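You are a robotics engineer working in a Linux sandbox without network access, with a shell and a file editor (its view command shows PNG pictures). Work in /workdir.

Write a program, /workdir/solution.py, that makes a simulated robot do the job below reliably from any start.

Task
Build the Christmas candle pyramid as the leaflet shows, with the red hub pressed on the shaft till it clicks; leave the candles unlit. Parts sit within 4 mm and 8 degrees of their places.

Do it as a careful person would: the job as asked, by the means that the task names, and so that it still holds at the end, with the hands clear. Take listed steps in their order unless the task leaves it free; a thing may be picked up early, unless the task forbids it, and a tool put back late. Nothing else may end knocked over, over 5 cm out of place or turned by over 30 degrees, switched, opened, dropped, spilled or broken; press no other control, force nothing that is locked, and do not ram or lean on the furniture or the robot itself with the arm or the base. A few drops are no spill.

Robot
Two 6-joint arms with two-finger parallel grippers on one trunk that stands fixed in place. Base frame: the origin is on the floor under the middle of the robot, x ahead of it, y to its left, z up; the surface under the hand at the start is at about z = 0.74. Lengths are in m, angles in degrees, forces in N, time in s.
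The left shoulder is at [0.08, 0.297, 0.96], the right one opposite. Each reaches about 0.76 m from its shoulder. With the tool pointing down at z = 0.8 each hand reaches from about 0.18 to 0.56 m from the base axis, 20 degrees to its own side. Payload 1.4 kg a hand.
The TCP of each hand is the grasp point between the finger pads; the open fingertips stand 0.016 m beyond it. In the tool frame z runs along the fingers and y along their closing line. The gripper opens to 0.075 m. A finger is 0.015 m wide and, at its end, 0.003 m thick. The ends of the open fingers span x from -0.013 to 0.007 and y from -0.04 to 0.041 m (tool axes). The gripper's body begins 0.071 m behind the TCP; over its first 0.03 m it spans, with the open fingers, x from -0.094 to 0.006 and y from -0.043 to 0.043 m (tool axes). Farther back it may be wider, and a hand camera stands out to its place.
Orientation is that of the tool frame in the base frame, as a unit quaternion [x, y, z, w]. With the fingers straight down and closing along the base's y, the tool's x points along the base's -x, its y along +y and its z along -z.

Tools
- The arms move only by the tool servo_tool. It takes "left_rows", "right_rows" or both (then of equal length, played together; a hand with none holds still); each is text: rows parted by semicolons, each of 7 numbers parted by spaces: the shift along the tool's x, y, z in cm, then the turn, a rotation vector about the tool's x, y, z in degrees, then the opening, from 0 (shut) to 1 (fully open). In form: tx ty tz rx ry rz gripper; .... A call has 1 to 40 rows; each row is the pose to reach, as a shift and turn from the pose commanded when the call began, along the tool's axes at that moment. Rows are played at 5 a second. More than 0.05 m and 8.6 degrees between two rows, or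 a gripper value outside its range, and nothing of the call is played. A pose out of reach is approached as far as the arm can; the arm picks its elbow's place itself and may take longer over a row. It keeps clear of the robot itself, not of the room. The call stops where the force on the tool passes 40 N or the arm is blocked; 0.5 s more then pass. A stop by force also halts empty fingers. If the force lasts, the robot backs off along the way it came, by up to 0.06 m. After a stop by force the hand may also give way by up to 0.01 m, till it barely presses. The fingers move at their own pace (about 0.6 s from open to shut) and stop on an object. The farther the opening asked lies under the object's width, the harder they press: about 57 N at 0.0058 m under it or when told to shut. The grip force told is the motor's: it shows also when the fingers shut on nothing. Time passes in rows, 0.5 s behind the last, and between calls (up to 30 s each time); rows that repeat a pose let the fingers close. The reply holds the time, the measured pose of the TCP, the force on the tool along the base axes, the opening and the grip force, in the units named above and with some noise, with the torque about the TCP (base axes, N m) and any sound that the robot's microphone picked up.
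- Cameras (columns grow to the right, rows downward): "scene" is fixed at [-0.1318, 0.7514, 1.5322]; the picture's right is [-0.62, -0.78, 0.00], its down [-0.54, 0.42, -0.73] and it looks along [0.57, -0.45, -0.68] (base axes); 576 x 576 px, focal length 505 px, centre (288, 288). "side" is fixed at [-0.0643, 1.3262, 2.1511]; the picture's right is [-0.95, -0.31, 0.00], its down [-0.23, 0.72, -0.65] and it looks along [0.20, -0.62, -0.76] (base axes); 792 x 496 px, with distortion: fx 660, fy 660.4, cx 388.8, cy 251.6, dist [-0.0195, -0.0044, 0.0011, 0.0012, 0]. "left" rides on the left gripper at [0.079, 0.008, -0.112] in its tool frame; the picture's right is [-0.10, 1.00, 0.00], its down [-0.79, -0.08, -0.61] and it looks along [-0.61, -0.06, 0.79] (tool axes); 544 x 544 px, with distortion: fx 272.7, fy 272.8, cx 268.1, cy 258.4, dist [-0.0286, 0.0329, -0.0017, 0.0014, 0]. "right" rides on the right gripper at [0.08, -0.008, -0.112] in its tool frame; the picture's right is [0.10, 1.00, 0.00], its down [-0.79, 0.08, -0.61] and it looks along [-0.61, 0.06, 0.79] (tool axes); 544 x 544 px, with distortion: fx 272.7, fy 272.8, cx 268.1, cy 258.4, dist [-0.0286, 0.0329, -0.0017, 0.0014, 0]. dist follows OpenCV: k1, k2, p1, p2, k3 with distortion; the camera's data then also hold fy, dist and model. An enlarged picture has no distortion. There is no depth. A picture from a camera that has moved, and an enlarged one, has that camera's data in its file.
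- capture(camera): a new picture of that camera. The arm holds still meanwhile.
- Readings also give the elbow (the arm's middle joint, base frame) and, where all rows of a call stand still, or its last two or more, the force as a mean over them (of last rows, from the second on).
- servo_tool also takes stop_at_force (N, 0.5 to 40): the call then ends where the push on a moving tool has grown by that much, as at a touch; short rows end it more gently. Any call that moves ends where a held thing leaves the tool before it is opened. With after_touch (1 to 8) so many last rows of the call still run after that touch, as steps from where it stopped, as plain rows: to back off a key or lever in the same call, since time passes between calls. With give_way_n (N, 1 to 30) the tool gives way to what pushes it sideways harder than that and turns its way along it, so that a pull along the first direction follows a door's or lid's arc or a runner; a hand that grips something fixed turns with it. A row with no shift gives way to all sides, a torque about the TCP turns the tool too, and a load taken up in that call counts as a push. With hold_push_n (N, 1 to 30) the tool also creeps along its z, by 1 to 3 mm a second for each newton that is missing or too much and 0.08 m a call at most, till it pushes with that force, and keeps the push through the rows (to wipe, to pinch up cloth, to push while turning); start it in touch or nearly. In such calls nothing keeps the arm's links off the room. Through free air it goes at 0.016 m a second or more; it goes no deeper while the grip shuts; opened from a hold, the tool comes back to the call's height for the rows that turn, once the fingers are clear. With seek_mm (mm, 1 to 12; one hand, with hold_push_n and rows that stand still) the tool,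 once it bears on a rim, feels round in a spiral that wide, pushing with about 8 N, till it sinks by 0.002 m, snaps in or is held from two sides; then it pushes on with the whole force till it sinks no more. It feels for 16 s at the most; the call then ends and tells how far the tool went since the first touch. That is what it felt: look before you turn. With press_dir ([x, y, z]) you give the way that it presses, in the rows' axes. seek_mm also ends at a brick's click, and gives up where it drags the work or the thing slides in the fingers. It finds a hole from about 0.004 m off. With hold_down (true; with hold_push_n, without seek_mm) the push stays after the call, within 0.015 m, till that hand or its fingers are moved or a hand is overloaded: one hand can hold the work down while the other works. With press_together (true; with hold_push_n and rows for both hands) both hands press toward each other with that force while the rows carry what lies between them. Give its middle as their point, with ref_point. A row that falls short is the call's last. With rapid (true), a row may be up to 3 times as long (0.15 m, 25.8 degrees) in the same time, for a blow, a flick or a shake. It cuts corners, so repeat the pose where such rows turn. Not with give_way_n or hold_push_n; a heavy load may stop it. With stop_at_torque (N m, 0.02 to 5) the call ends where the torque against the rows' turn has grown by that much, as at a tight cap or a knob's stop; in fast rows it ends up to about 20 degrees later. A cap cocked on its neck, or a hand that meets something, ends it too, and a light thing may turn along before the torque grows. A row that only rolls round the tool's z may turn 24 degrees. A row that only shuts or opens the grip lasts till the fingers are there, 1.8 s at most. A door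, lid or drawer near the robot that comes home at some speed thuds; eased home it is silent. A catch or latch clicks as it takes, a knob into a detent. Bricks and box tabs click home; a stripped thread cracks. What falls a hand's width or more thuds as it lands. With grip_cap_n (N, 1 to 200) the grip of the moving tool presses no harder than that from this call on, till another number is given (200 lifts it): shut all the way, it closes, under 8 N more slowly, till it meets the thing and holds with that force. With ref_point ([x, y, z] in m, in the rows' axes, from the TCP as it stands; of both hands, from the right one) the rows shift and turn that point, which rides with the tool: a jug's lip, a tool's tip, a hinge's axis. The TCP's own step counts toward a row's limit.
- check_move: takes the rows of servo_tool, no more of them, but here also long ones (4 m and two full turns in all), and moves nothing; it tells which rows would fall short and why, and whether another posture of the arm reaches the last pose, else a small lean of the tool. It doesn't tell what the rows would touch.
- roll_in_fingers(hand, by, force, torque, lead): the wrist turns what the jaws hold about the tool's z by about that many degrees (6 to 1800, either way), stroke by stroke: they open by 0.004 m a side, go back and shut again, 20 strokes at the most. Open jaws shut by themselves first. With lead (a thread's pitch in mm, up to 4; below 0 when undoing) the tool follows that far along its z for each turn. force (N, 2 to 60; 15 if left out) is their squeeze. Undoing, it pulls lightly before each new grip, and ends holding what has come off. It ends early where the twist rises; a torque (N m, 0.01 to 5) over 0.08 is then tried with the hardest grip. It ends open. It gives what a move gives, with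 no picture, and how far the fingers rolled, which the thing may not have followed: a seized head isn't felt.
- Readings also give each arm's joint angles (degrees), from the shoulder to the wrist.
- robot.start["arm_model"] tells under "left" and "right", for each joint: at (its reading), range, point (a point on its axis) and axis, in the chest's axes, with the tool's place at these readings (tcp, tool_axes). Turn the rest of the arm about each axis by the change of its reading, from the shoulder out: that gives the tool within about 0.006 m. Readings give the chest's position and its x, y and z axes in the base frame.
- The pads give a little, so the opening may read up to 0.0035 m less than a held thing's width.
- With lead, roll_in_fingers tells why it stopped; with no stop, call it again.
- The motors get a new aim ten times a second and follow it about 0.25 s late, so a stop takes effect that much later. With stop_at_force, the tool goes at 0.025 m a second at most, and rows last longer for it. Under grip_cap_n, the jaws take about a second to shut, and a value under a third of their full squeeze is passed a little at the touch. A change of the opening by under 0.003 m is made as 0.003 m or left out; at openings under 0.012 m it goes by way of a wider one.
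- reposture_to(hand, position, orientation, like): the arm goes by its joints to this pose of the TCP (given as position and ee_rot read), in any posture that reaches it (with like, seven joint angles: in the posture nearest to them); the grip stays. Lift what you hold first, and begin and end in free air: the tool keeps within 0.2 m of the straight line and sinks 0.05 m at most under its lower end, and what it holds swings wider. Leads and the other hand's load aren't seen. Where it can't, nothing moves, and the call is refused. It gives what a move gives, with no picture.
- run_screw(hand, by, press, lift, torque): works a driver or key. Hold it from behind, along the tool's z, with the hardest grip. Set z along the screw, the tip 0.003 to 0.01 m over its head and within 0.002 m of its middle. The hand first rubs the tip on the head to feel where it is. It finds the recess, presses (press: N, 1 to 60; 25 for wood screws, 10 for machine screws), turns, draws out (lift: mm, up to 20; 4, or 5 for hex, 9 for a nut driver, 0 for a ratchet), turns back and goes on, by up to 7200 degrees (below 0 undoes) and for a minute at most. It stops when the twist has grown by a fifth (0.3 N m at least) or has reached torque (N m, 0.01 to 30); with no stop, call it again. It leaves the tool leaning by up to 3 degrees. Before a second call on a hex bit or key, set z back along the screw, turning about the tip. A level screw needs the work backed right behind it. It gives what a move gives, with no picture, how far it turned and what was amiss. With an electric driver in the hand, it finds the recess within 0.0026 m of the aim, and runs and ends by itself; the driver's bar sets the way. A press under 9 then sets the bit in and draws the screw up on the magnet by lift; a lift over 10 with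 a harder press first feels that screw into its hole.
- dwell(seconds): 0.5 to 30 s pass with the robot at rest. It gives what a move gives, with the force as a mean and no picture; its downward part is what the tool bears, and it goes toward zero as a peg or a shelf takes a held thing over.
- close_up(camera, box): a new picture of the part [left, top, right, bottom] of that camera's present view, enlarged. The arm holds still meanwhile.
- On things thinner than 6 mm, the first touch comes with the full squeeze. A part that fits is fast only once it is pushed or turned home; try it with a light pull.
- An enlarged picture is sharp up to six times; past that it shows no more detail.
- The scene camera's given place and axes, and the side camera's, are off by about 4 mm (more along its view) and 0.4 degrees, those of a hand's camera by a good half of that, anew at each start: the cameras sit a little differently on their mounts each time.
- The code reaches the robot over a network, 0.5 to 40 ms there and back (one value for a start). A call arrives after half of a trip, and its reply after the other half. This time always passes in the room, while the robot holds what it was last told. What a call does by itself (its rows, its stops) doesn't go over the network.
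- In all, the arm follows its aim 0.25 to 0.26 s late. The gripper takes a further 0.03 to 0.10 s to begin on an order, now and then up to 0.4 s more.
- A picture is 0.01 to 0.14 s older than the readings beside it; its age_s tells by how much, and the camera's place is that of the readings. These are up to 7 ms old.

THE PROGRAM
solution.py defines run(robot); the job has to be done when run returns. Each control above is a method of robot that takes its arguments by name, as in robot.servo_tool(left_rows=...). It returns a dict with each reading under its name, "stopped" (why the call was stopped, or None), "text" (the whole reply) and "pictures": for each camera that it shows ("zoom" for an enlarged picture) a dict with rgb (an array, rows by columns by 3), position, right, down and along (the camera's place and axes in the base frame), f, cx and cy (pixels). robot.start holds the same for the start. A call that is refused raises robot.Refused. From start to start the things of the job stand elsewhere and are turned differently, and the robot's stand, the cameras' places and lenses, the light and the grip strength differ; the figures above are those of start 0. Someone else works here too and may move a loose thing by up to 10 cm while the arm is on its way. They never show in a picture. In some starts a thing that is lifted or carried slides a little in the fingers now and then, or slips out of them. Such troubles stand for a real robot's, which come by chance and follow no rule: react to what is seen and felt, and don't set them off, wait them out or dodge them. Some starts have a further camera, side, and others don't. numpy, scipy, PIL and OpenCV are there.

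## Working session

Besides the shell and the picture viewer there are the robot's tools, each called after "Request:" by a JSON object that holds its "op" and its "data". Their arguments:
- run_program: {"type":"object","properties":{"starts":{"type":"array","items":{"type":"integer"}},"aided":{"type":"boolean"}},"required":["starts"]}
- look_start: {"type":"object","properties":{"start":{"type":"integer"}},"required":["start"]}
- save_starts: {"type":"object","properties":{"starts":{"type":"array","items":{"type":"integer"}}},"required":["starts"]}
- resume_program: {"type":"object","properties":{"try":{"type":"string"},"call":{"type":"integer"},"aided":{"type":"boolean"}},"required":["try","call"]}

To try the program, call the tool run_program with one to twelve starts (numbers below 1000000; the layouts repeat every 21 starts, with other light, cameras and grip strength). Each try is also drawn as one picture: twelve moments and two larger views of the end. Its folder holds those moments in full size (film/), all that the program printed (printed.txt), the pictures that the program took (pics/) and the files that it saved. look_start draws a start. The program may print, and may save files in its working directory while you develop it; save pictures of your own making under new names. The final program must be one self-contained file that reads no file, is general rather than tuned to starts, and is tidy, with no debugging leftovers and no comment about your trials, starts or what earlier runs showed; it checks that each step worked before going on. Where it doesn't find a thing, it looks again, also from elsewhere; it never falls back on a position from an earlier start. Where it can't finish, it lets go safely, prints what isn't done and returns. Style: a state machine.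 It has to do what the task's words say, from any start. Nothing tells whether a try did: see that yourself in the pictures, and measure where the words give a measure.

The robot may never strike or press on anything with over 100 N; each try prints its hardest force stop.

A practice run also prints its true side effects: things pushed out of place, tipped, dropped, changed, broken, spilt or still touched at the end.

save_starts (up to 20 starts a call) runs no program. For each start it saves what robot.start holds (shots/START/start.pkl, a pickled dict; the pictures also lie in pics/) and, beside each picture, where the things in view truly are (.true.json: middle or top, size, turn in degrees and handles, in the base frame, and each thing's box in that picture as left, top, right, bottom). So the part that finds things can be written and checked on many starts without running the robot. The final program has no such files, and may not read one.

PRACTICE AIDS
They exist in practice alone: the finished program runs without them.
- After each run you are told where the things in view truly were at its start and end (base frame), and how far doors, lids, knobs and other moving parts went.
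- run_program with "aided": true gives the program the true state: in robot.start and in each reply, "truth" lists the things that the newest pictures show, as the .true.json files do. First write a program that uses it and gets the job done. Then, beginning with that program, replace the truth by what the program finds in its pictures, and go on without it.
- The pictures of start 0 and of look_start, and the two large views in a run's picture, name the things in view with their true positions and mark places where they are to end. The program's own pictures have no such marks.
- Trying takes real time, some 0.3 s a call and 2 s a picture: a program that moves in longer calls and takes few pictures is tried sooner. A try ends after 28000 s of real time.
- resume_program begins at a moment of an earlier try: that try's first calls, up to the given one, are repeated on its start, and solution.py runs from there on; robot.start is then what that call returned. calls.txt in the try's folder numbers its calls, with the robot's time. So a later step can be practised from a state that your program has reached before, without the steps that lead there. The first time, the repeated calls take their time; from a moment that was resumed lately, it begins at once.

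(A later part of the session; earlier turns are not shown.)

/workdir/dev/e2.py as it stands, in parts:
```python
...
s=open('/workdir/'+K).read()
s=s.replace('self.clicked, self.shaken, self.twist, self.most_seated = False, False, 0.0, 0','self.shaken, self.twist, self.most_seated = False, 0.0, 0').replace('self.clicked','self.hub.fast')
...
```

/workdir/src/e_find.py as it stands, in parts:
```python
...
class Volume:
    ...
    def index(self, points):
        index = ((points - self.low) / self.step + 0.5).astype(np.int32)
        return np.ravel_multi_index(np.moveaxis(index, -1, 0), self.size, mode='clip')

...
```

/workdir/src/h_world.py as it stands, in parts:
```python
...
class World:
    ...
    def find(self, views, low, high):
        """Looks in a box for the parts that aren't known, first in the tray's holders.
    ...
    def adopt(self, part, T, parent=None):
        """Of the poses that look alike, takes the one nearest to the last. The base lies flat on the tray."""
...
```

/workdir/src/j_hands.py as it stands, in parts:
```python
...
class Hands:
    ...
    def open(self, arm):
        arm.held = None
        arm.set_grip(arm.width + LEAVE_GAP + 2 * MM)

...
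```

```bash
cd /workdir; sed -n 1,36p src/h_world.py; sed -n 98,345p src/h_world.py
```

```text
# ---------------------------------------------------------------------------------------------
# The parts: how each may be held, and what is known of where it is.
# ---------------------------------------------------------------------------------------------

SPIN = 10 * DEG
STEM_HEIGHT = 18.3 * MM
EMPTY, THIN = 0.3 * MM, 5 * MM
SIGHT = ry(-16 * DEG) @ EZ
FINGERS = vec((0, -10, 10), (0, 10, 10), (-15, 0, -25)) * MM
TILTS = np.concatenate([np.arange(-165, 0, 15), np.arange(0, 60, 6), np.arange(60, 181, 15)]) * DEG
HOLDERS = {'turntable': [(45, -319, 1)], 'cross': [(45, -192, 0)],
           'pillar': [(-88, -138 - 46 * k, 2) for k in range(4)], 'candle': [(-162, -55 - 48 * k, 0) for k in range(4)],
           'paddle': [(x, y, 7.5) for x in (-140, -4) for y in (170, 245, 320)]}
WHOLE_KIT = vec(-0.33, -0.41), vec(0.14, 0.48)
STATIONS = {'left': [((-0.05, 0.03), (0, 0), 0), ((-0.19, 0.12), (0, 0.2), -0.6), ((-0.18, 0.32), (0, -0.1), 0.6),
                     ((0.02, 0.28), (0.2, 0), 0), ((-0.08, 0.2), (0.5, 0), 0), ((-0.2, 0.25), (0, 0.5), -1.2),
                     ((-0.19, -0.05), (0, -0.2), 0)],
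            'right': [((-0.19, -0.3), (0, 0), 0), ((-0.17, -0.1), (0, 0), 0.6), ((0, -0.12), (0.3, 0), 0),
                      ((0, -0.3), (0.2, 0), -0.6), ((-0.14, -0.22), (0.4, 0.3), 0)]}


class Kind:
    """count: how many the kit has. rolls: the turns about x at which it may rest.
    period: the turn about z that leaves it as good as before. A hold is a spot, its width, how far it lies beyond
    the TCP, a turn of the closing line about x, and how much less it is liked than the best. In mm and degrees."""

    def __init__(self, name, shape, count, rolls, period, holds):
        self.name, self.shape, self.count, self.holds = name, shape, count, holds
        self.rolls, self.period = vec(*rolls) * DEG, period * DEG
        self.tries = 80 if name in ('snowman', 'paddle') else 12 * count + 12
        self.round = self.period < 1.5 * SPIN
        self.spins = pose(rotation=rz(np.arange(1 if shape.flat else 36) * SPIN))
        self.likes = self.spins[::round(self.period / SPIN)]

        Kind('snowman', snowman_shape(), 1, [0, 94], 360, along((44, 22, 7, 0), (19, 28, 7, 1))),
        Kind('paddle', paddle_shape(), 6, np.arange(5, 360, 15), 360, stem + edges + faces))}


class Thing(Frame):
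    """A part. Its covariance is in its parent's axes. For the snowman, facing gathers what tells its spin.
    The hub is fast once it has clicked. Misses are the grasps that have failed to take it."""

    def __init__(self, kind):
        super().__init__(pose(), None, kind.shape)
        self.kind, self.seat, self.known, self.fast, self.failures = kind, None, False, False, 0
        self.covariance, self.facing, self.misses = spread(1.5, 1.5), np.zeros(len(SPINS)), []

    def attach(self, parent, covariance):
        super().attach(parent)
        self.covariance = covariance

    def unseat(self):
        self.attach(None, spread(1.5, 1.5))
        self.seat = None

    def promise(self):
        """For each of the kind's grasps a factor, low for those that are like one of the misses."""
        fingers = apply(self.kind.grasps, FINGERS)
        return np.prod([np.clip(norm(fingers - apply(G, FINGERS)).max(1) / (20 * MM), 0.3, 1) for G in self.misses], 0)

    def lose(self):
        self.unseat()
        self.known, self.facing = False, 0 * self.facing


class Seat:
    """A place of the leaflet, in the frame of the part that carries it, how far a part sinks into it,
    how much of that it may be short when it is let go, and how far above the mouth its way down begins."""

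    def __init__(self, carrier, local, depth, slack=1.5, rise=15):
        self.carrier, self.local, self.depth, self.slack, self.rise = carrier, local, depth * MM, slack * MM, rise * MM

    @property
    def T(self):
        return self.carrier.T @ self.local

    def goal(self, thing):
        """The thing's pose in the seat that needs the least turn from its present one."""
        yaw, period = yaw_of(inv(self.T) @ thing.T), thing.kind.period
        return self.T @ pose(rotation=rz(yaw if thing.kind.round else round(yaw / period) * period))

    def hidden(self, eyes):
        """From which of some places, in the seat's frame, its carrier hides its mouth."""
        return self.carrier.shape.hides(apply(self.local, EZ * (self.depth + 4 * MM)), apply(self.local, eyes), MM)

    def miss(self, thing):
        return gap(thing.T, self.goal(thing))

    def takes(self, thing, leeway=1.0):
        """Whether the thing sits in the seat, well within what the leaflet allows."""
        miss = self.miss(thing) / leeway
        return norm(miss[:2]) < 3 * MM and abs(miss[2]) < self.slack + 1.2 * MM and norm(miss[3:]) < 6.5 * DEG


class World:
    def __init__(self, robot):
        self.kinds = make_kinds()
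        self.tray = Frame(pose(), None, tray_shape())
        news = {}
        self.arms = [Arm(robot, side, news) for side in ('left', 'right')]
        self.parts = [Thing(kind) for kind in self.kinds.values() for _ in range(kind.count)]
        self.unseen = Frame(pose(), None, Shape(grain=12).box(-120, 130, -390, 0, 180, 185).done())
        self.rng = np.random.default_rng(0)
        for kind in self.kinds.values():
            kind.prepare(self.arms[0])

    @property
    def things(self):
        return [part for part in self.parts if part.known]

    def named(self, name):
        return [part for part in self.parts if part.kind.name == name]

    def other(self, arm):
        return self.arms[arm is self.arms[0]]

    def holder(self, thing):
        return next((arm for arm in self.arms if arm.held is thing), None)

    def riders(self, carrier):
        return [thing for thing in self.things if carrier in thing.chain()]

    def hands(self):
        return [solid for arm in self.arms for solid in arm.solids()]

    def loads(self):
        return [arm.held for arm in self.arms if arm.held]

    def solids(self):
        return [self.tray] + self.things + self.hands()

    def space(self, arm, skip=(), alone=False):
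        """Till the tall turntable has been found, the hands stay above it wherever it may be."""
        skip = list(skip) + self.riders(arm.hand) + (self.riders(self.other(arm).hand) if alone else [])
        return Space(arm, [self.tray] + [thing for thing in self.things if thing not in skip]
                     + [self.unseen] * (not self.things), None if alone else self.other(arm))

    # ----- looking

    def match(self, arms, views, loose, reaches):
        """Fits the hands by the tray, and the loose things (each with how far it may have moved) with them.
        Nothing is changed till the fit is accepted."""
        free = {arm.hand: arm.doubt() for arm in arms} | {thing: thing.covariance + noise for thing, noise in loose.items()}
        before = [frame.local for frame in free]
        fit = Fit(views, [self.tray] + list(loose), self.solids(), free, reaches)
        fit.arms, fit.views, fit.poses = arms, views, [frame.local for frame in free]
        for frame, local in zip(free, before):
            frame.local = local
        return fit

    def accept(self, fit):
        for frame, local in zip(fit.free, fit.poses):
            frame.local = local
        for arm in fit.arms:
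            arm.learn(fit.spread(arm.hand))
        for thing in fit.free[len(fit.arms):]:
            thing.covariance = fit.spread(thing)

    def look(self, arms, spot, radius, reaches):
        """A whole and an enlarged picture from each arm. Returns them and whether they showed where the hands are."""
        fit = self.match(arms, [arm.snap() for arm in arms] + [arm.snap(spot, radius) for arm in arms], {}, reaches)
        sure = fit.support()[0] > 0.42
        if sure:
            self.accept(fit)
        return fit.views, sure

    def locate(self, arm, least):
        """Finds the tray, with at least so much support, in one picture without a close guess. Returns whether it did."""
        view, best = arm.snap(), (least, None)
        view.gain = None
        Fit([view], arm.fingers, arm.solids(), {arm.camera: spread(2.5, 0.2)}, (6, 3, 1.5))
        arm.stalk.local = pose(arm.camera.local[:3, 3])
        for camera in camera_guesses(view, [self.tray]):
            arm.hand.local = camera @ inv(arm.camera.local)
            share, count = Fit([view], [self.tray], self.solids(), {arm.hand: spread(15, 2)}, (12, 12, 8, 5, 2.5)).support()
            if count > 150 and share > best[0]:
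                best = share, arm.hand.local
        found = best[1]
        if found is not None:
            arm.anchor = shifted(arm.anchor, (found - arm.true_pose(arm.state))[:3, 3] * (1, 1, 0))
            arm.doubt()
            arm.hand.local = found
            arm.learn(spread(3, 0.5))
            arm.gain = view.balance(self.tray)
            self.accept(self.match([arm], [view], {}, (5, 2.5, 1.5)))
        arm.moved_to(arm.reading)
        return found is not None

    def find_tray(self, arm):
        self.park(self.other(arm))
        for k, (x, y) in enumerate(itertools.product((-0.13, -0.19, -0.07), (0, -0.07, 0.07))):
            self.travel(arm, self.vantage(arm, vec(x, y + (0.08 if arm.side == 'left' else -0.15), 0), 0.42, vec(0.3, 0, -1)))
            if self.locate(arm, 0.6 - 0.017 * k):
                return
        raise Blocked('the tray is not in sight')

    def tour(self, arm, stations, distance):
        """Views from above each station: a spot, the slant of the sight and the hand's spin."""
        views = []
        self.park(self.other(arm))
        self.other(arm).settle()
        for spot, slant, spin in stations:
            with contextlib.suppress(NoWay):
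                self.travel(arm, self.vantage(arm, vec(*spot, 0), distance, vec(*slant, -1), spin))
                taken, sure = self.look([arm], vec(*spot, 0), distance / 2, (14, 7, 3.5, 1.5))
                views += [view.keep(self.hands() + self.loads()) for view in taken if sure]
        return views

    def confirm(self, thing, T, views, unseen, least=0.55):
        """Whether the views show the thing at about this pose, which it then takes. Where they hardly show
        that place at all, the answer is unseen."""
        frame = Frame(T, None, thing.shape)
        solids = [self.tray] + [other for other in self.things if other is not thing]
        refine(frame, best_views(views, frame, 6), solids, 2, (6, 4, 3), not thing.known)
        share, count = frame.seen
        log('   confirm', thing.kind.name, '%.2f/%d' % frame.seen, gap(T, frame.T) / vec(MM, MM, MM, DEG, DEG, DEG))
        if count < 50:
            return unseen
        if share > least:
            self.adopt(thing, frame.T, thing.parent)
        return share > least

    def find_turn(self, rotor, hub, views):
        """The rotor spins at a touch. Finds its turn, and that of the hub on it, by all that rides on them."""
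        riders, views = self.riders(rotor), best_views(views, rotor, 4)
        free = {part: spread(0.3, (0.1, 0.1, 5)) for part in (rotor, hub) if part in riders}
        start = [part.local for part in free]
        best = 0, start
        for k in range(36):
            for part, local in zip(free, start):
                part.local = local @ pose(rotation=rz(k * SPIN * (part is rotor)))
            fit = Fit(views, riders, [self.tray] + self.things, free, (9, 4, 2.5))
            share = np.mean([share for share, count in map(fit.support, riders) if count > 20] or [0]) + 0.05 * (k == 0)
            best = max(best, (share, [part.local for part in free]), key=operator.itemgetter(0))
            if k == 0 and share > 0.75:
                break
        for part, local in zip(free, best[1]):
            part.local = local
        log('   rotor', '%.2f' % best[0], [round(yaw_of(inv(a) @ b) / DEG, 1) for a, b in zip(start, best[1])])

    def find(self, views, low, high):
        """Looks in a box for the parts that aren't known, first in the tray's holders.
        Where a cloth or the like has drawn the guesses to itself, it is struck out for another round."""
        hints = [(self.kinds[name], pose(vec(*spot) * MM)) for name in HOLDERS for spot in HOLDERS[name]]
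        evidence = Evidence([view for view in views if view.dist is not None], low, high)
        for thing in self.things:
            evidence.explain(thing)
        for kind in [*self.kinds.values()] + [kind for kind in self.kinds.values() if kind.count == 1] * 3:
            missing = [part for part in self.named(kind.name) if not part.known]
            if missing:
                solids = [thing for thing in self.things if not any(part in thing.chain() for part in missing)]
                guesses = evidence.guesses(kind.shape, kind.rolls, self.rng)
                found = detect(kind, len(missing), views, [(1, T) for hint, T in hints if hint is kind] + guesses, [self.tray] + solids)
                for part, frame in zip(missing, found):
                    self.adopt(part, frame.T)
                    evidence.explain(part)
                    log('   found', kind.name, '%.2f' % frame.share, part.T[:3, 3] * 1000, 'tilt %.0f yaw %.0f' % (math.acos(min(1, part.T[2, 2])) / DEG, yaw_of(part.T) / DEG))
                for frame in [Frame(T, None, kind.shape) for _, T in guesses[:40]] if not found else ():
                    if box_distance(frame.middle, ROOM[:1] + np.outer((0, 0.2), EZ)) > 0:
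                        evidence.explain(frame)

    def adopt(self, part, T, parent=None):
        """Of the poses that look alike, takes the one nearest to the last. The base lies flat on the tray."""
        likes = T @ pose(rotation=rz(np.arange(part.shape.symmetry) * 2 * math.pi / part.shape.symmetry))
        T = min(likes, key=lambda like: norm(gap(part.T, like)[3:]))
        part.known, part.parent, part.local = True, None, T
        part.attach(parent, spread(1.5, 1.5))
        if not part.kind.holds:
            part.local, part.covariance = pose(T[:3, 3] * (1, 1, 0), rz(yaw_of(T))), spread((1.5, 1.5, 0.1), (0.05, 0.05, 1))

    # ----- going places

    def travel(self, arm, q, opening=None):
        """Takes the arm, with what it holds, to a posture by a free way."""
        way = self.space(arm).way(arm.q, q, max(arm.width, opening or 0), arm.load())
        if way is None:
            raise NoWay('no free way')
        if opening is not None:
            arm.grip = opening / FULL_OPENING
        arm.droop = np.zeros(3)
        arm.follow([q for q in way for _ in range(2)][:-1], 30 * MM)
```

```bash
cd /workdir; cat > /tmp/e.py <<'EOF'
import re
old=open('/workdir/dev/old/r041/h_world.py').read()
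new=open('/workdir/src/h_world.py').read()
def block(s):
    i=s.index('    def find(self, views, low, high):'); j=s.index('    def adopt(self, part, T, parent=None):')
    return i,j
i,j=block(old); a,b=block(new)
open('/workdir/src/h_world.py','w').write(new[:a]+old[i:j]+new[b:])
EOF
python3 /tmp/e.py; cat dev/all.sh; export OMP_NUM_THREADS=1 OPENBLAS_NUM_THREADS=1; nproc; (time A="7" B="16" timeout 560 dev/all.sh) 2>&1 | tail -20
```

```text
#!/bin/bash
cd /workdir/dev; export OMP_NUM_THREADS=1 OPENBLAS_NUM_THREADS=1
(python3 dry.py ${A:-0 2 4 6 8 10 12 14 16 18 20} > ../tmp/o1 2>&1 & python3 dry.py ${B:-1 3 5 7 9 11 13 15 17 19} > ../tmp/o2 2>&1; wait); sort -n ../tmp/o1 ../tmp/o2 | cut -c1-190
1
7 kit 522 155 seated 20 over 2 steer 5 calls 473 pics 628 87s None 
16 kit 571 5 seated 20 over 8 steer 6 calls 527 pics 682 167s None 

real	2m48.811s
user	4m13.601s
sys	0m1.465s
```

```bash
cd /workdir; python3 dev/final.py; python3 -m py_compile solution.py && wc solution.py; grep -n "log(\|# dev\|open(\|import " solution.py; sed -n 1,40p solution.py
```

```text
2974 lines; longest 148
  2973  19064 154233 solution.py
9:import collections
10:import contextlib
11:import functools
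12:import itertools
13:import math
14:import operator
16:import cv2
17:import numpy as np
18:import scipy.fft
19:from scipy.spatial.transform import Rotation
561:    return np.log(rgb + np.float32(8)) @ np.float32([(1 / 3, 1, 1), (1 / 3, 0, -2), (1 / 3, -1, 1)])
827:        return steps[(np.log(belief + 0.08).sum(1) * min(1, 80 / len(rows)) - 6 * np.log1p(strain / 12)).argmax()]
2404:    def open(self, arm):
2461:            self.open(arm)
2473:        self.open(giver)
2544:        self.open(arm)
2561:        self.open(arm)
2587:        self.open(arm)
2605:                self.open(arm)
2637:        self.open(arm)
"""Builds the Christmas candle pyramid in the leaflet's order: base, turntable, figures, pillars, cross,
candles, hub (pressed till it clicks) and paddles.

The hands' cameras match models of the tray and the parts against their pictures. That tells where the
parts are, and where the soft arms truly are. Grips, hand-overs and ways are planned from what was seen,
and each grip and each fit is measured before the next step. The state machine is the class Job, at the end.
"""

import collections
import contextlib
import functools
import itertools
import math
import operator

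import cv2
import numpy as np
import scipy.fft
from scipy.spatial.transform import Rotation

cv2.setNumThreads(1)

# ---------------------------------------------------------------------------------------------
# Geometry. Poses are 4x4 matrices, lengths are in metres, angles in radians.
# ---------------------------------------------------------------------------------------------

MM = 0.001
DEG = math.pi / 180
EX, EY, EZ = np.eye(3)


def vec(*values):
    return np.array(values, float)


def norm(v):
    return np.linalg.norm(v, axis=-1)


def unit(v):
```

Request:
{"op": "run_program", "data": {"starts": [189,190,192,193,194,196,197,199,200,203,205,208], "aided": false}}

```text
start 189: the program ran to its end; ended at 1324 s after 1119 calls; force stops 0; side effects: none; picture: runs/043_start189/film.png
truly, at the start (base frame, m): eight-sided pyramid base middle [0.52, 0.21, 0.758], turned -90.0 degrees; white turntable middle [0.565, -0.109, 0.84], turned -90.0 degrees; wooden snowman middle [0.294, 0.41, 0.769], turned 92.0 degrees; wooden fir tree middle [0.34, 0.473, 0.782], turned 13.0 degrees; wooden fir tree middle [0.314, 0.17, 0.782], turned 150.0 degrees; turned pillar middle [0.432, 0.072, 0.819], turned -90.0 degrees; turned pillar middle [0.432, 0.026, 0.819], turned -90.0 degrees; turned pillar middle [0.432, -0.02, 0.819], turned -90.0 degrees; turned pillar middle [0.432, -0.066, 0.819], turned -90.0 degrees; top cross middle [0.565, 0.018, 0.761], turned -90.0 degrees; fan paddle middle [0.432, 0.53, 0.771], turned -90.0 degrees; fan paddle middle [0.354, 0.597, 0.749], turned -87.0 degrees; fan paddle middle [0.453, 0.396, 0.756], turned -12.0 degrees; fan paddle middle [0.568, 0.53, 0.771], turned -90.0 degrees; fan paddle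 middle [0.568, 0.455, 0.771], turned -90.0 degrees; fan paddle middle [0.568, 0.38, 0.771], turned -90.0 degrees
truly, at the end (base frame, m): eight-sided pyramid base middle [0.518, 0.206, 0.758], turned -91.0 degrees; white turntable middle [0.518, 0.206, 0.845], turned -87.0 degrees; wooden snowman middle [0.483, 0.204, 0.8], turned -86.0 degrees; wooden fir tree middle [0.537, 0.178, 0.804], turned 0.0 degrees; wooden fir tree middle [0.534, 0.238, 0.805], turned -164.0 degrees; turned pillar middle [0.569, 0.153, 0.824], turned -85.0 degrees; turned pillar middle [0.465, 0.156, 0.824], turned -94.0 degrees; turned pillar middle [0.468, 0.259, 0.824], turned -38.0 degrees; turned pillar middle [0.571, 0.257, 0.824], turned -31.0 degrees; top cross middle [0.518, 0.207, 0.894], turned -91.0 degrees; fan paddle middle [0.458, 0.168, 0.94], turned 122.0 degrees; fan paddle middle [0.455, 0.24, 0.94], turned 62.0 degrees; fan paddle middle [0.516, 0.278, 0.94], turned 2.0 degrees; fan paddle middle [0.521, 0.134, 0.94], turned -178.0 degrees; fan paddle middle [0.582, 0.173, 0.94], turned -118.0 degrees; fan paddle middle [0.579, 0.244, 0.94], turned -58.0 degrees
The pyramid is built.

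start 190: the program ran to its end; ended at 1320 s after 1062 calls; force stops 0; side effects: none; picture: runs/043_start190/film.png
truly, at the start (base frame, m): eight-sided pyramid base middle [0.47, 0.01, 0.758], turned -90.0 degrees; white turntable middle [0.515, -0.309, 0.84], turned -90.0 degrees; wooden snowman middle [0.364, 0.15, 0.778], turned -140.0 degrees; wooden fir tree middle [0.291, 0.253, 0.782], turned 111.0 degrees; wooden fir tree middle [0.246, -0.11, 0.773], turned 93.0 degrees; turned pillar middle [0.382, -0.128, 0.819], turned -90.0 degrees; turned pillar middle [0.382, -0.174, 0.819], turned -90.0 degrees; turned pillar middle [0.382, -0.22, 0.819], turned -90.0 degrees; turned pillar middle [0.382, -0.266, 0.819], turned -90.0 degrees; top cross middle [0.515, -0.182, 0.761], turned -90.0 degrees; fan paddle middle [0.383, 0.33, 0.771], turned -90.0 degrees; fan paddle middle [0.383, 0.255, 0.771], turned -90.0 degrees; fan paddle middle [0.266, 0.163, 0.759], turned -128.0 degrees; fan paddle middle [0.519, 0.33, 0.771], turned -90.0 degrees; fan paddle middle [0.519, 0.255, 0.771], turned -90.0 degrees; fan paddle middle [0.519, 0.18, 0.771], turned -90.0 degrees
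truly, at the end (base frame, m): eight-sided pyramid base middle [0.471, 0.004, 0.758], turned -89.0 degrees; white turntable middle [0.47, 0.004, 0.845], turned -88.0 degrees; wooden snowman middle [0.435, 0.003, 0.801], turned -84.0 degrees; wooden fir tree middle [0.487, 0.035, 0.805], turned 108.0 degrees; wooden fir tree middle [0.489, -0.025, 0.804], turned 75.0 degrees; turned pillar middle [0.522, 0.057, 0.824], turned -81.0 degrees; turned pillar middle [0.419, -0.048, 0.824], turned 177.0 degrees; turned pillar middle [0.418, 0.056, 0.824], turned -55.0 degrees; turned pillar middle [0.523, -0.047, 0.824], turned -85.0 degrees; top cross middle [0.471, 0.004, 0.894], turned -89.0 degrees; fan paddle middle [0.467, 0.075, 0.94], turned 3.0 degrees; fan paddle middle [0.407, 0.036, 0.94], turned 63.0 degrees; fan paddle middle [0.41, -0.035, 0.94], turned 123.0 degrees; fan paddle middle [0.474, -0.068, 0.939], turned -177.0 degrees; fan paddle middle [0.531, 0.042, 0.94], turned -57.0 degrees; fan paddle middle [0.535, -0.029, 0.939], turned -117.0 degrees
The pyramid is built.

start 192: the program ran to its end; ended at 1493 s after 978 calls; force stops 0; side effects: none; picture: runs/043_start192/film.png
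truly, at the start (base frame, m): eight-sided pyramid base middle [0.566, 0.217, 0.758], turned -90.0 degrees; white turntable middle [0.612, -0.101, 0.84], turned -90.0 degrees; wooden snowman middle [0.508, 0.438, 0.778], turned 148.0 degrees; wooden fir tree middle [0.37, 0.534, 0.782], turned -152.0 degrees; wooden fir tree middle [0.377, -0.04, 0.782], turned -35.0 degrees; turned pillar middle [0.479, 0.079, 0.819], turned -90.0 degrees; turned pillar middle [0.479, 0.033, 0.819], turned -90.0 degrees; turned pillar middle [0.479, -0.013, 0.819], turned -90.0 degrees; turned pillar middle [0.479, -0.059, 0.819], turned -90.0 degrees; top cross middle [0.612, 0.026, 0.761], turned -90.0 degrees; fan paddle middle [0.478, 0.537, 0.771], turned -90.0 degrees; fan paddle middle [0.351, 0.397, 0.751], turned -171.0 degrees; fan paddle middle [0.479, 0.387, 0.771], turned -90.0 degrees; fan paddle middle [0.614, 0.538, 0.771], turned -90.0 degrees; fan paddle middle [0.614, 0.463, 0.771], turned -90.0 degrees; fan paddle middle [0.615, 0.388, 0.771], turned -90.0 degrees
truly, at the end (base frame, m): eight-sided pyramid base middle [0.565, 0.218, 0.758], turned -90.0 degrees; white turntable middle [0.565, 0.218, 0.845], turned -73.0 degrees; wooden snowman middle [0.531, 0.208, 0.8], turned -74.0 degrees; wooden fir tree middle [0.573, 0.252, 0.804], turned 178.0 degrees; wooden fir tree middle [0.59, 0.194, 0.804], turned 70.0 degrees; turned pillar middle [0.618, 0.269, 0.824], turned -77.0 degrees; turned pillar middle [0.617, 0.165, 0.824], turned -69.0 degrees; turned pillar middle [0.513, 0.269, 0.825], turned -68.0 degrees; turned pillar middle [0.465, -0.047, 0.821], turned -77.0 degrees; top cross middle [0.61, 0.026, 0.761], turned -90.0 degrees; fan paddle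 middle [0.478, 0.538, 0.771], turned -90.0 degrees; fan paddle middle [0.35, 0.397, 0.751], turned -172.0 degrees; fan paddle middle [0.478, 0.388, 0.771], turned -90.0 degrees; fan paddle middle [0.614, 0.538, 0.771], turned -90.0 degrees; fan paddle middle [0.614, 0.463, 0.771], turned -90.0 degrees; fan paddle middle [0.614, 0.388, 0.771], turned -90.0 degrees
Not done: pillar (1), cross (1), candle (4), hub (1), paddle (6), pressing the hub. Last trouble: not in sight: pillar.

start 193: the program ran to its end; ended at 1795 s after 1534 calls; force stops 0; side effects: none; picture: runs/043_start193/film.png
truly, at the start (base frame, m): eight-sided pyramid base middle [0.579, 0.066, 0.758], turned -90.0 degrees; white turntable middle [0.625, -0.253, 0.84], turned -90.0 degrees; wooden snowman middle [0.335, 0.15, 0.769], turned 55.0 degrees; wooden fir tree middle [0.38, 0.205, 0.782], turned -103.0 degrees; wooden fir tree middle [0.373, -0.109, 0.782], turned 100.0 degrees; turned pillar middle [0.492, -0.073, 0.819], turned -90.0 degrees; turned pillar middle [0.492, -0.119, 0.819], turned -90.0 degrees; turned pillar middle [0.492, -0.165, 0.819], turned -90.0 degrees; turned pillar middle [0.492, -0.211, 0.819], turned -90.0 degrees; top cross middle [0.625, -0.126, 0.761], turned -90.0 degrees; fan paddle middle [0.411, 0.41, 0.754], turned -3.0 degrees; fan paddle middle [0.49, 0.31, 0.771], turned -90.0 degrees; fan paddle middle [0.491, 0.235, 0.771], turned -90.0 degrees; fan paddle middle [0.631, 0.407, 0.762], turned 73.0 degrees; fan paddle middle [0.626, 0.311, 0.771], turned -90.0 degrees; fan paddle middle [0.627, 0.236, 0.771], turned -90.0 degrees
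truly, at the end (base frame, m): eight-sided pyramid base middle [0.574, 0.061, 0.758], turned -94.0 degrees; white turntable middle [0.574, 0.062, 0.845], turned -90.0 degrees; wooden snowman middle [0.539, 0.062, 0.8], turned -88.0 degrees; wooden fir tree middle [0.591, 0.031, 0.805], turned -161.0 degrees; wooden fir tree middle [0.591, 0.092, 0.804], turned -44.0 degrees; turned pillar middle [0.629, 0.11, 0.824], turned -80.0 degrees; turned pillar middle [0.518, 0.013, 0.824], turned -83.0 degrees; turned pillar middle [0.525, 0.117, 0.824], turned -64.0 degrees; turned pillar middle [0.622, 0.006, 0.824], turned -108.0 degrees; top cross middle [0.573, 0.062, 0.894], turned -94.0 degrees; fan paddle middle [0.51, 0.027, 0.94], turned 119.0 degrees; fan paddle middle [0.636, 0.096, 0.94], turned -61.0 degrees; fan paddle middle [0.572, -0.01, 0.94], turned 179.0 degrees; fan paddle middle [0.512, 0.099, 0.94], turned 59.0 degrees; fan paddle middle [0.575, 0.134, 0.94], turned -1.0 degrees; fan paddle middle [0.635, 0.024, 0.94], turned -121.0 degrees
The pyramid is built.

start 194: the program ran to its end; ended at 1209 s after 1065 calls; force stops 0; side effects: none; picture: runs/043_start194/film.png
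truly, at the start (base frame, m): eight-sided pyramid base middle [0.526, 0.054, 0.758], turned -91.0 degrees; white turntable middle [0.568, -0.265, 0.84], turned -91.0 degrees; wooden snowman middle [0.344, 0.27, 0.778], turned 106.0 degrees; wooden fir tree middle [0.29, 0.253, 0.773], turned -1.0 degrees; wooden fir tree middle [0.305, 0.034, 0.773], turned 158.0 degrees; turned pillar middle [0.436, -0.083, 0.819], turned -91.0 degrees; turned pillar middle [0.436, -0.129, 0.819], turned -91.0 degrees; turned pillar middle [0.436, -0.175, 0.819], turned -91.0 degrees; turned pillar middle [0.435, -0.221, 0.819], turned -91.0 degrees; top cross middle [0.569, -0.138, 0.761], turned -91.0 degrees; fan paddle middle [0.441, 0.375, 0.771], turned -91.0 degrees; fan paddle middle [0.44, 0.3, 0.771], turned -91.0 degrees; fan paddle middle [0.317, 0.157, 0.753], turned 148.0 degrees; fan paddle middle [0.577, 0.374, 0.771], turned -91.0 degrees; fan paddle middle [0.576, 0.299, 0.771], turned -91.0 degrees; fan paddle middle [0.576, 0.224, 0.771], turned -91.0 degrees
truly, at the end (base frame, m): eight-sided pyramid base middle [0.526, 0.048, 0.758], turned -91.0 degrees; white turntable middle [0.526, 0.048, 0.845], turned -94.0 degrees; wooden snowman middle [0.492, 0.05, 0.8], turned -92.0 degrees; wooden fir tree middle [0.542, 0.016, 0.804], turned -29.0 degrees; wooden fir tree middle [0.546, 0.077, 0.805], turned -80.0 degrees; turned pillar middle [0.474, -0.003, 0.824], turned -144.0 degrees; turned pillar middle [0.579, 0.099, 0.824], turned -73.0 degrees; turned pillar middle [0.577, -0.005, 0.824], turned -87.0 degrees; turned pillar middle [0.475, 0.101, 0.824], turned -62.0 degrees; top cross middle [0.527, 0.048, 0.894], turned -91.0 degrees; fan paddle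 middle [0.463, 0.014, 0.94], turned 118.0 degrees; fan paddle middle [0.524, -0.024, 0.94], turned 178.0 degrees; fan paddle middle [0.465, 0.086, 0.94], turned 58.0 degrees; fan paddle middle [0.59, 0.081, 0.94], turned -62.0 degrees; fan paddle middle [0.587, 0.009, 0.94], turned -122.0 degrees; fan paddle middle [0.529, 0.119, 0.94], turned -2.0 degrees
The pyramid is built.

start 196: the program ran to its end; ended at 1277 s after 1099 calls; force stops 0; side effects: none; picture: runs/043_start196/film.png
truly, at the start (base frame, m): eight-sided pyramid base middle [0.563, 0.164, 0.758], turned 90.0 degrees; white turntable middle [0.555, -0.163, 0.84], turned -92.0 degrees; wooden snowman middle [0.409, 0.263, 0.778], turned -7.0 degrees; wooden fir tree middle [0.349, 0.394, 0.782], turned -85.0 degrees; wooden fir tree middle [0.404, 0.088, 0.782], turned 141.0 degrees; turned pillar middle [0.428, 0.022, 0.819], turned -92.0 degrees; turned pillar middle [0.427, -0.024, 0.819], turned -92.0 degrees; turned pillar middle [0.425, -0.07, 0.819], turned -92.0 degrees; turned pillar middle [0.424, -0.116, 0.819], turned -92.0 degrees; top cross middle [0.559, -0.036, 0.761], turned -92.0 degrees; fan paddle middle [0.402, 0.494, 0.772], turned -134.0 degrees; fan paddle middle [0.44, 0.404, 0.771], turned -92.0 degrees; fan paddle middle [0.356, 0.327, 0.764], turned -107.0 degrees; fan paddle middle [0.579, 0.475, 0.771], turned -92.0 degrees; fan paddle middle [0.576, 0.4, 0.771], turned -92.0 degrees; fan paddle middle [0.574, 0.325, 0.771], turned -92.0 degrees
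truly, at the end (base frame, m): eight-sided pyramid base middle [0.53, 0.161, 0.758], turned 87.0 degrees; white turntable middle [0.53, 0.16, 0.845], turned -91.0 degrees; wooden snowman middle [0.495, 0.161, 0.801], turned -90.0 degrees; wooden fir tree middle [0.548, 0.191, 0.804], turned -115.0 degrees; wooden fir tree middle [0.546, 0.13, 0.804], turned 169.0 degrees; turned pillar middle [0.584, 0.21, 0.824], turned -59.0 degrees; turned pillar middle [0.579, 0.106, 0.824], turned -97.0 degrees; turned pillar middle [0.475, 0.111, 0.824], turned -71.0 degrees; turned pillar middle [0.48, 0.215, 0.824], turned -37.0 degrees; top cross middle [0.53, 0.16, 0.894], turned -93.0 degrees; fan paddle middle [0.468, 0.125, 0.94], turned 120.0 degrees; fan paddle middle [0.53, 0.088, 0.94], turned 180.0 degrees; fan paddle middle [0.468, 0.196, 0.94], turned 60.0 degrees; fan paddle middle [0.592, 0.124, 0.939], turned -120.0 degrees; fan paddle middle [0.593, 0.196, 0.94], turned -60.0 degrees; fan paddle middle [0.531, 0.232, 0.94], turned 0.0 degrees
The pyramid is built.

start 197: the program ran to its end; ended at 1202 s after 1073 calls; force stops 0; side effects: none; picture: runs/043_start197/film.png
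truly, at the start (base frame, m): eight-sided pyramid base middle [0.556, 0.038, 0.758], turned -90.0 degrees; white turntable middle [0.622, -0.301, 0.84], turned -90.0 degrees; wooden snowman middle [0.368, 0.128, 0.778], turned -153.0 degrees; wooden fir tree middle [0.352, 0.215, 0.773], turned 20.0 degrees; wooden fir tree middle [0.374, 0.04, 0.782], turned -69.0 degrees; turned pillar middle [0.489, -0.12, 0.819], turned -90.0 degrees; turned pillar middle [0.489, -0.166, 0.819], turned -90.0 degrees; turned pillar middle [0.489, -0.212, 0.819], turned -90.0 degrees; turned pillar middle [0.489, -0.258, 0.819], turned -90.0 degrees; top cross middle [0.622, -0.174, 0.761], turned -90.0 degrees; fan paddle middle [0.489, 0.338, 0.771], turned -90.0 degrees; fan paddle middle [0.353, 0.307, 0.752], turned -66.0 degrees; fan paddle middle [0.489, 0.188, 0.771], turned -90.0 degrees; fan paddle middle [0.662, 0.386, 0.754], turned 88.0 degrees; fan paddle middle [0.625, 0.263, 0.771], turned -90.0 degrees; fan paddle middle [0.625, 0.188, 0.771], turned -90.0 degrees
truly, at the end (base frame, m): eight-sided pyramid base middle [0.556, 0.044, 0.758], turned -88.0 degrees; white turntable middle [0.556, 0.043, 0.845], turned -92.0 degrees; wooden snowman middle [0.521, 0.044, 0.8], turned -91.0 degrees; wooden fir tree middle [0.574, 0.073, 0.804], turned 55.0 degrees; wooden fir tree middle [0.572, 0.013, 0.804], turned -61.0 degrees; turned pillar middle [0.61, -0.007, 0.824], turned -74.0 degrees; turned pillar middle [0.606, 0.098, 0.824], turned -65.0 degrees; turned pillar middle [0.502, 0.094, 0.824], turned -73.0 degrees; turned pillar middle [0.506, -0.01, 0.824], turned -65.0 degrees; top cross middle [0.557, 0.044, 0.894], turned -88.0 degrees; fan paddle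 middle [0.617, 0.006, 0.94], turned -121.0 degrees; fan paddle middle [0.554, -0.029, 0.94], turned 179.0 degrees; fan paddle middle [0.619, 0.078, 0.94], turned -61.0 degrees; fan paddle middle [0.493, 0.009, 0.94], turned 119.0 degrees; fan paddle middle [0.494, 0.081, 0.94], turned 59.0 degrees; fan paddle middle [0.558, 0.115, 0.94], turned -1.0 degrees
The pyramid is built.

start 199: the program ran to its end; ended at 1703 s after 1266 calls; force stops 0; side effects: none; picture: runs/043_start199/film.png
truly, at the start (base frame, m): eight-sided pyramid base middle [0.52, 0.06, 0.758], turned -90.0 degrees; white turntable middle [0.565, -0.259, 0.84], turned -90.0 degrees; wooden snowman middle [0.313, 0.107, 0.778], turned 145.0 degrees; wooden fir tree middle [0.427, 0.183, 0.761], turned -142.0 degrees; wooden fir tree middle [0.3, 0.057, 0.773], turned -11.0 degrees; turned pillar middle [0.432, -0.078, 0.819], turned -90.0 degrees; turned pillar middle [0.432, -0.124, 0.819], turned -90.0 degrees; turned pillar middle [0.432, -0.17, 0.819], turned -90.0 degrees; turned pillar middle [0.432, -0.216, 0.819], turned -90.0 degrees; top cross middle [0.565, -0.132, 0.761], turned -90.0 degrees; fan paddle middle [0.433, 0.38, 0.771], turned -90.0 degrees; fan paddle middle [0.433, 0.305, 0.771], turned -90.0 degrees; fan paddle middle [0.288, 0.325, 0.752], turned -58.0 degrees; fan paddle middle [0.605, 0.386, 0.756], turned 47.0 degrees; fan paddle middle [0.616, 0.233, 0.756], turned 175.0 degrees; fan paddle middle [0.497, 0.204, 0.762], turned -89.0 degrees
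truly, at the end (base frame, m): eight-sided pyramid base middle [0.523, 0.052, 0.758], turned -94.0 degrees; white turntable middle [0.523, 0.051, 0.845], turned -117.0 degrees; wooden snowman middle [0.491, 0.068, 0.801], turned -118.0 degrees; wooden fir tree middle [0.525, 0.017, 0.804], turned -131.0 degrees; wooden fir tree middle [0.552, 0.071, 0.805], turned -55.0 degrees; turned pillar middle [0.578, 0.1, 0.824], turned -88.0 degrees; turned pillar middle [0.475, 0.107, 0.824], turned -90.0 degrees; turned pillar middle [0.467, 0.004, 0.824], turned -57.0 degrees; turned pillar middle [0.571, -0.004, 0.824], turned -72.0 degrees; top cross middle [0.522, 0.052, 0.894], turned -94.0 degrees; fan paddle middle [0.595, 0.058, 0.94], turned -84.0 degrees; fan paddle middle [0.494, -0.015, 0.939], turned 156.0 degrees; fan paddle middle [0.288, 0.325, 0.752], turned -58.0 degrees; fan paddle middle [0.481, 0.109, 0.94], turned 36.0 degrees; fan paddle middle [0.461, 0.379, 0.756], turned -173.0 degrees; fan paddle middle [0.565, -0.008, 0.939], turned -144.0 degrees
Not done: paddle (2). Last trouble: no grip brings the paddle to its place.

start 200: the program ran to its end; ended at 1058 s after 960 calls; force stops 0; side effects: none; picture: runs/043_start200/film.png
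truly, at the start (base frame, m): eight-sided pyramid base middle [0.518, 0.162, 0.758], turned -92.0 degrees; white turntable middle [0.553, -0.159, 0.84], turned -92.0 degrees; wooden snowman middle [0.358, 0.223, 0.781], turned -92.0 degrees; wooden fir tree middle [0.422, 0.276, 0.761], turned -106.0 degrees; wooden fir tree middle [0.357, 0.167, 0.785], turned -92.0 degrees; turned pillar middle [0.426, 0.027, 0.819], turned -92.0 degrees; turned pillar middle [0.424, -0.019, 0.819], turned -92.0 degrees; turned pillar middle [0.423, -0.065, 0.819], turned -92.0 degrees; turned pillar middle [0.421, -0.111, 0.819], turned -92.0 degrees; top cross middle [0.557, -0.032, 0.761], turned -92.0 degrees; fan paddle middle [0.442, 0.484, 0.771], turned -92.0 degrees; fan paddle middle [0.328, 0.402, 0.753], turned -159.0 degrees; fan paddle middle [0.449, 0.391, 0.768], turned -45.0 degrees; fan paddle middle [0.578, 0.48, 0.771], turned -92.0 degrees; fan paddle middle [0.6, 0.41, 0.764], turned -98.0 degrees; fan paddle middle [0.573, 0.33, 0.771], turned -92.0 degrees
truly, at the end (base frame, m): eight-sided pyramid base middle [0.52, 0.154, 0.758], turned -96.0 degrees; white turntable middle [0.52, 0.154, 0.845], turned -93.0 degrees; wooden snowman middle [0.485, 0.156, 0.801], turned -90.0 degrees; wooden fir tree middle [0.536, 0.123, 0.804], turned -92.0 degrees; wooden fir tree middle [0.539, 0.183, 0.804], turned -37.0 degrees; turned pillar middle [0.577, 0.2, 0.824], turned -72.0 degrees; turned pillar middle [0.566, 0.097, 0.824], turned -72.0 degrees; turned pillar middle [0.474, 0.212, 0.824], turned -44.0 degrees; turned pillar middle [0.462, 0.108, 0.824], turned -61.0 degrees; top cross middle [0.52, 0.154, 0.894], turned -96.0 degrees; fan paddle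 middle [0.456, 0.123, 0.94], turned 116.0 degrees; fan paddle middle [0.461, 0.194, 0.94], turned 56.0 degrees; fan paddle middle [0.526, 0.225, 0.94], turned -4.0 degrees; fan paddle middle [0.515, 0.082, 0.94], turned 176.0 degrees; fan paddle middle [0.586, 0.185, 0.939], turned -64.0 degrees; fan paddle middle [0.58, 0.113, 0.939], turned -124.0 degrees
The pyramid is built.

start 203: the program ran to its end; ended at 1311 s after 1129 calls; force stops 0; side effects: none; picture: runs/043_start203/film.png
truly, at the start (base frame, m): eight-sided pyramid base middle [0.57, 0.16, 0.758], turned -90.0 degrees; white turntable middle [0.615, -0.159, 0.84], turned -90.0 degrees; wooden snowman middle [0.408, 0.216, 0.781], turned -90.0 degrees; wooden fir tree middle [0.348, 0.248, 0.773], turned 102.0 degrees; wooden fir tree middle [0.348, 0.05, 0.773], turned 84.0 degrees; turned pillar middle [0.482, 0.022, 0.819], turned -90.0 degrees; turned pillar middle [0.482, -0.024, 0.819], turned -90.0 degrees; turned pillar middle [0.482, -0.07, 0.819], turned -90.0 degrees; turned pillar middle [0.482, -0.116, 0.819], turned -90.0 degrees; top cross middle [0.615, -0.032, 0.761], turned -90.0 degrees; fan paddle middle [0.393, 0.559, 0.756], turned 26.0 degrees; fan paddle middle [0.458, 0.342, 0.761], turned -176.0 degrees; fan paddle middle [0.389, 0.432, 0.756], turned 179.0 degrees; fan paddle middle [0.619, 0.48, 0.771], turned -90.0 degrees; fan paddle middle [0.619, 0.405, 0.771], turned -90.0 degrees; fan paddle middle [0.619, 0.33, 0.771], turned -90.0 degrees
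truly, at the end (base frame, m): eight-sided pyramid base middle [0.569, 0.165, 0.758], turned -85.0 degrees; white turntable middle [0.569, 0.166, 0.845], turned -82.0 degrees; wooden snowman middle [0.534, 0.161, 0.801], turned -78.0 degrees; wooden fir tree middle [0.583, 0.198, 0.804], turned 110.0 degrees; wooden fir tree middle [0.59, 0.138, 0.804], turned 178.0 degrees; turned pillar middle [0.617, 0.221, 0.824], turned -69.0 degrees; turned pillar middle [0.522, 0.11, 0.824], turned -68.0 degrees; turned pillar middle [0.513, 0.213, 0.824], turned -51.0 degrees; turned pillar middle [0.625, 0.118, 0.824], turned -47.0 degrees; top cross middle [0.57, 0.166, 0.894], turned -86.0 degrees; fan paddle middle [0.504, 0.196, 0.94], turned 65.0 degrees; fan paddle middle [0.562, 0.237, 0.94], turned 5.0 degrees; fan paddle middle [0.627, 0.207, 0.94], turned -55.0 degrees; fan paddle middle [0.511, 0.124, 0.94], turned 125.0 degrees; fan paddle middle [0.634, 0.136, 0.94], turned -115.0 degrees; fan paddle middle [0.576, 0.094, 0.94], turned -175.0 degrees
The pyramid is built.

start 205: the program ran to its end; ended at 1441 s after 1165 calls; force stops 0; side effects: none; picture: runs/043_start205/film.png
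truly, at the start (base frame, m): eight-sided pyramid base middle [0.57, 0.01, 0.758], turned -90.0 degrees; white turntable middle [0.615, -0.309, 0.84], turned -90.0 degrees; wooden snowman middle [0.651, 0.195, 0.778], turned -158.0 degrees; wooden fir tree middle [0.446, 0.129, 0.764], turned 114.0 degrees; wooden fir tree middle [0.408, 0.01, 0.785], turned -90.0 degrees; turned pillar middle [0.482, -0.128, 0.819], turned -90.0 degrees; turned pillar middle [0.482, -0.174, 0.819], turned -90.0 degrees; turned pillar middle [0.482, -0.22, 0.819], turned -90.0 degrees; turned pillar middle [0.482, -0.266, 0.819], turned -90.0 degrees; top cross middle [0.615, -0.182, 0.761], turned -90.0 degrees; fan paddle middle [0.468, 0.344, 0.771], turned 56.0 degrees; fan paddle middle [0.483, 0.255, 0.771], turned -90.0 degrees; fan paddle middle [0.548, 0.169, 0.767], turned -93.0 degrees; fan paddle middle [0.619, 0.33, 0.771], turned -90.0 degrees; fan paddle middle [0.619, 0.255, 0.771], turned -90.0 degrees; fan paddle middle [0.348, 0.228, 0.751], turned -156.0 degrees
truly, at the end (base frame, m): eight-sided pyramid base middle [0.574, 0.005, 0.758], turned -94.0 degrees; white turntable middle [0.574, 0.005, 0.845], turned -93.0 degrees; wooden snowman middle [0.539, 0.007, 0.8], turned -93.0 degrees; wooden fir tree middle [0.592, 0.034, 0.805], turned -99.0 degrees; wooden fir tree middle [0.59, -0.026, 0.804], turned -28.0 degrees; turned pillar middle [0.629, 0.053, 0.824], turned -69.0 degrees; turned pillar middle [0.526, 0.061, 0.824], turned -68.0 degrees; turned pillar middle [0.518, -0.043, 0.824], turned -72.0 degrees; turned pillar middle [0.622, -0.051, 0.824], turned -75.0 degrees; top cross middle [0.574, 0.005, 0.894], turned -94.0 degrees; fan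 paddle middle [0.513, 0.044, 0.94], turned 57.0 degrees; fan paddle middle [0.637, 0.038, 0.94], turned -63.0 degrees; fan paddle middle [0.634, -0.033, 0.94], turned -123.0 degrees; fan paddle middle [0.577, 0.077, 0.94], turned -3.0 degrees; fan paddle middle [0.57, -0.067, 0.94], turned 177.0 degrees; fan paddle middle [0.51, -0.028, 0.939], turned 117.0 degrees
The pyramid is built.

start 208: the program ran to its end; ended at 1410 s after 1215 calls; force stops 0; side effects: none; picture: runs/043_start208/film.png
truly, at the start (base frame, m): eight-sided pyramid base middle [0.601, 0.089, 0.758], turned -3.0 degrees; white turntable middle [0.609, -0.259, 0.84], turned -91.0 degrees; wooden snowman middle [0.465, 0.171, 0.778], turned -7.0 degrees; wooden fir tree middle [0.377, 0.302, 0.782], turned 102.0 degrees; wooden fir tree middle [0.439, 0.053, 0.782], turned 125.0 degrees; turned pillar middle [0.48, -0.076, 0.819], turned -91.0 degrees; turned pillar middle [0.479, -0.122, 0.819], turned -91.0 degrees; turned pillar middle [0.478, -0.168, 0.819], turned -91.0 degrees; turned pillar middle [0.477, -0.214, 0.819], turned -91.0 degrees; top cross middle [0.612, -0.132, 0.761], turned -91.0 degrees; fan paddle middle [0.441, 0.396, 0.772], turned -125.0 degrees; fan paddle middle [0.486, 0.307, 0.771], turned -91.0 degrees; fan paddle middle [0.485, 0.232, 0.771], turned -91.0 degrees; fan paddle middle [0.657, 0.4, 0.755], turned -91.0 degrees; fan paddle middle [0.623, 0.267, 0.771], turned -150.0 degrees; fan paddle middle [0.353, 0.135, 0.751], turned -174.0 degrees
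truly, at the end (base frame, m): eight-sided pyramid base middle [0.578, 0.085, 0.758], turned 2.0 degrees; white turntable middle [0.579, 0.085, 0.845], turned -89.0 degrees; wooden snowman middle [0.544, 0.085, 0.8], turned -86.0 degrees; wooden fir tree middle [0.595, 0.116, 0.804], turned 87.0 degrees; wooden fir tree middle [0.597, 0.056, 0.805], turned 118.0 degrees; turned pillar middle [0.629, 0.139, 0.824], turned -68.0 degrees; turned pillar middle [0.528, 0.031, 0.824], turned -82.0 degrees; turned pillar middle [0.524, 0.134, 0.824], turned -72.0 degrees; turned pillar middle [0.633, 0.035, 0.824], turned -71.0 degrees; top cross middle [0.579, 0.084, 0.894], turned 2.0 degrees; fan paddle middle [0.576, 0.157, 0.94], turned 2.0 degrees; fan paddle middle [0.643, 0.052, 0.94], turned -118.0 degrees; fan paddle middle [0.582, 0.014, 0.94], turned -178.0 degrees; fan paddle middle [0.515, 0.119, 0.94], turned 62.0 degrees; fan paddle middle [0.64, 0.124, 0.94], turned -57.0 degrees; fan paddle middle [0.518, 0.047, 0.94], turned 122.0 degrees
The pyramid is built.
```

```bash
cd /workdir; cp solution.py dev/old/sol043.py; mkdir -p dev/old/r043; cp src/* dev/old/r043/; ls runs/043_start192 | head; ls runs/043_start192/pics | wc -l; cat dev/calls.py; tail -5 runs/043_start192/calls.txt | cut -c1-200; df -h /workdir | tail -1
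```

```text
calls.txt
film
film.png
pics
printed.txt
solution.py
1136
# calls.py RUN a b : the calls' rows and replies
from base import *
import glob
d=sorted(glob.glob(f'/workdir/runs/{sys.argv[1]}'))[0]; a,b=int(sys.argv[2]),int(sys.argv[3])
np.set_printoptions(precision=1,suppress=True,linewidth=170)
for e in load(d):
    if e['name']!='note' and a<=e['n']<=b:
        r=e['r']; s=next((k[:-5] for k in e['kw'] if k.endswith('_rows')),None)
        if s: print(e['n'],s,len(e['kw'][s+'_rows'].split(';')),'rows t',r['time_s'],'pos',np.array(r[s+'_position'])*1000,'F',np.array(r[s+'_contact_force']),'w',r[s+'_gripper_width'],r['stopped'] or '',{k:v for k,v in e['kw'].items() if not k.endswith('_rows')} or '')
        else: print(e['n'],e['name'],'pic',e['pic'])
        if len(sys.argv)>4 and s: print(r['text'])
974 1458.0 s servo_tool
975 1458.1 s capture
976 1458.1 s close_up
977 1489.6 s dwell
978 1493.0 s servo_tool
/dev/vda        252G   14G   68G  18% /
```

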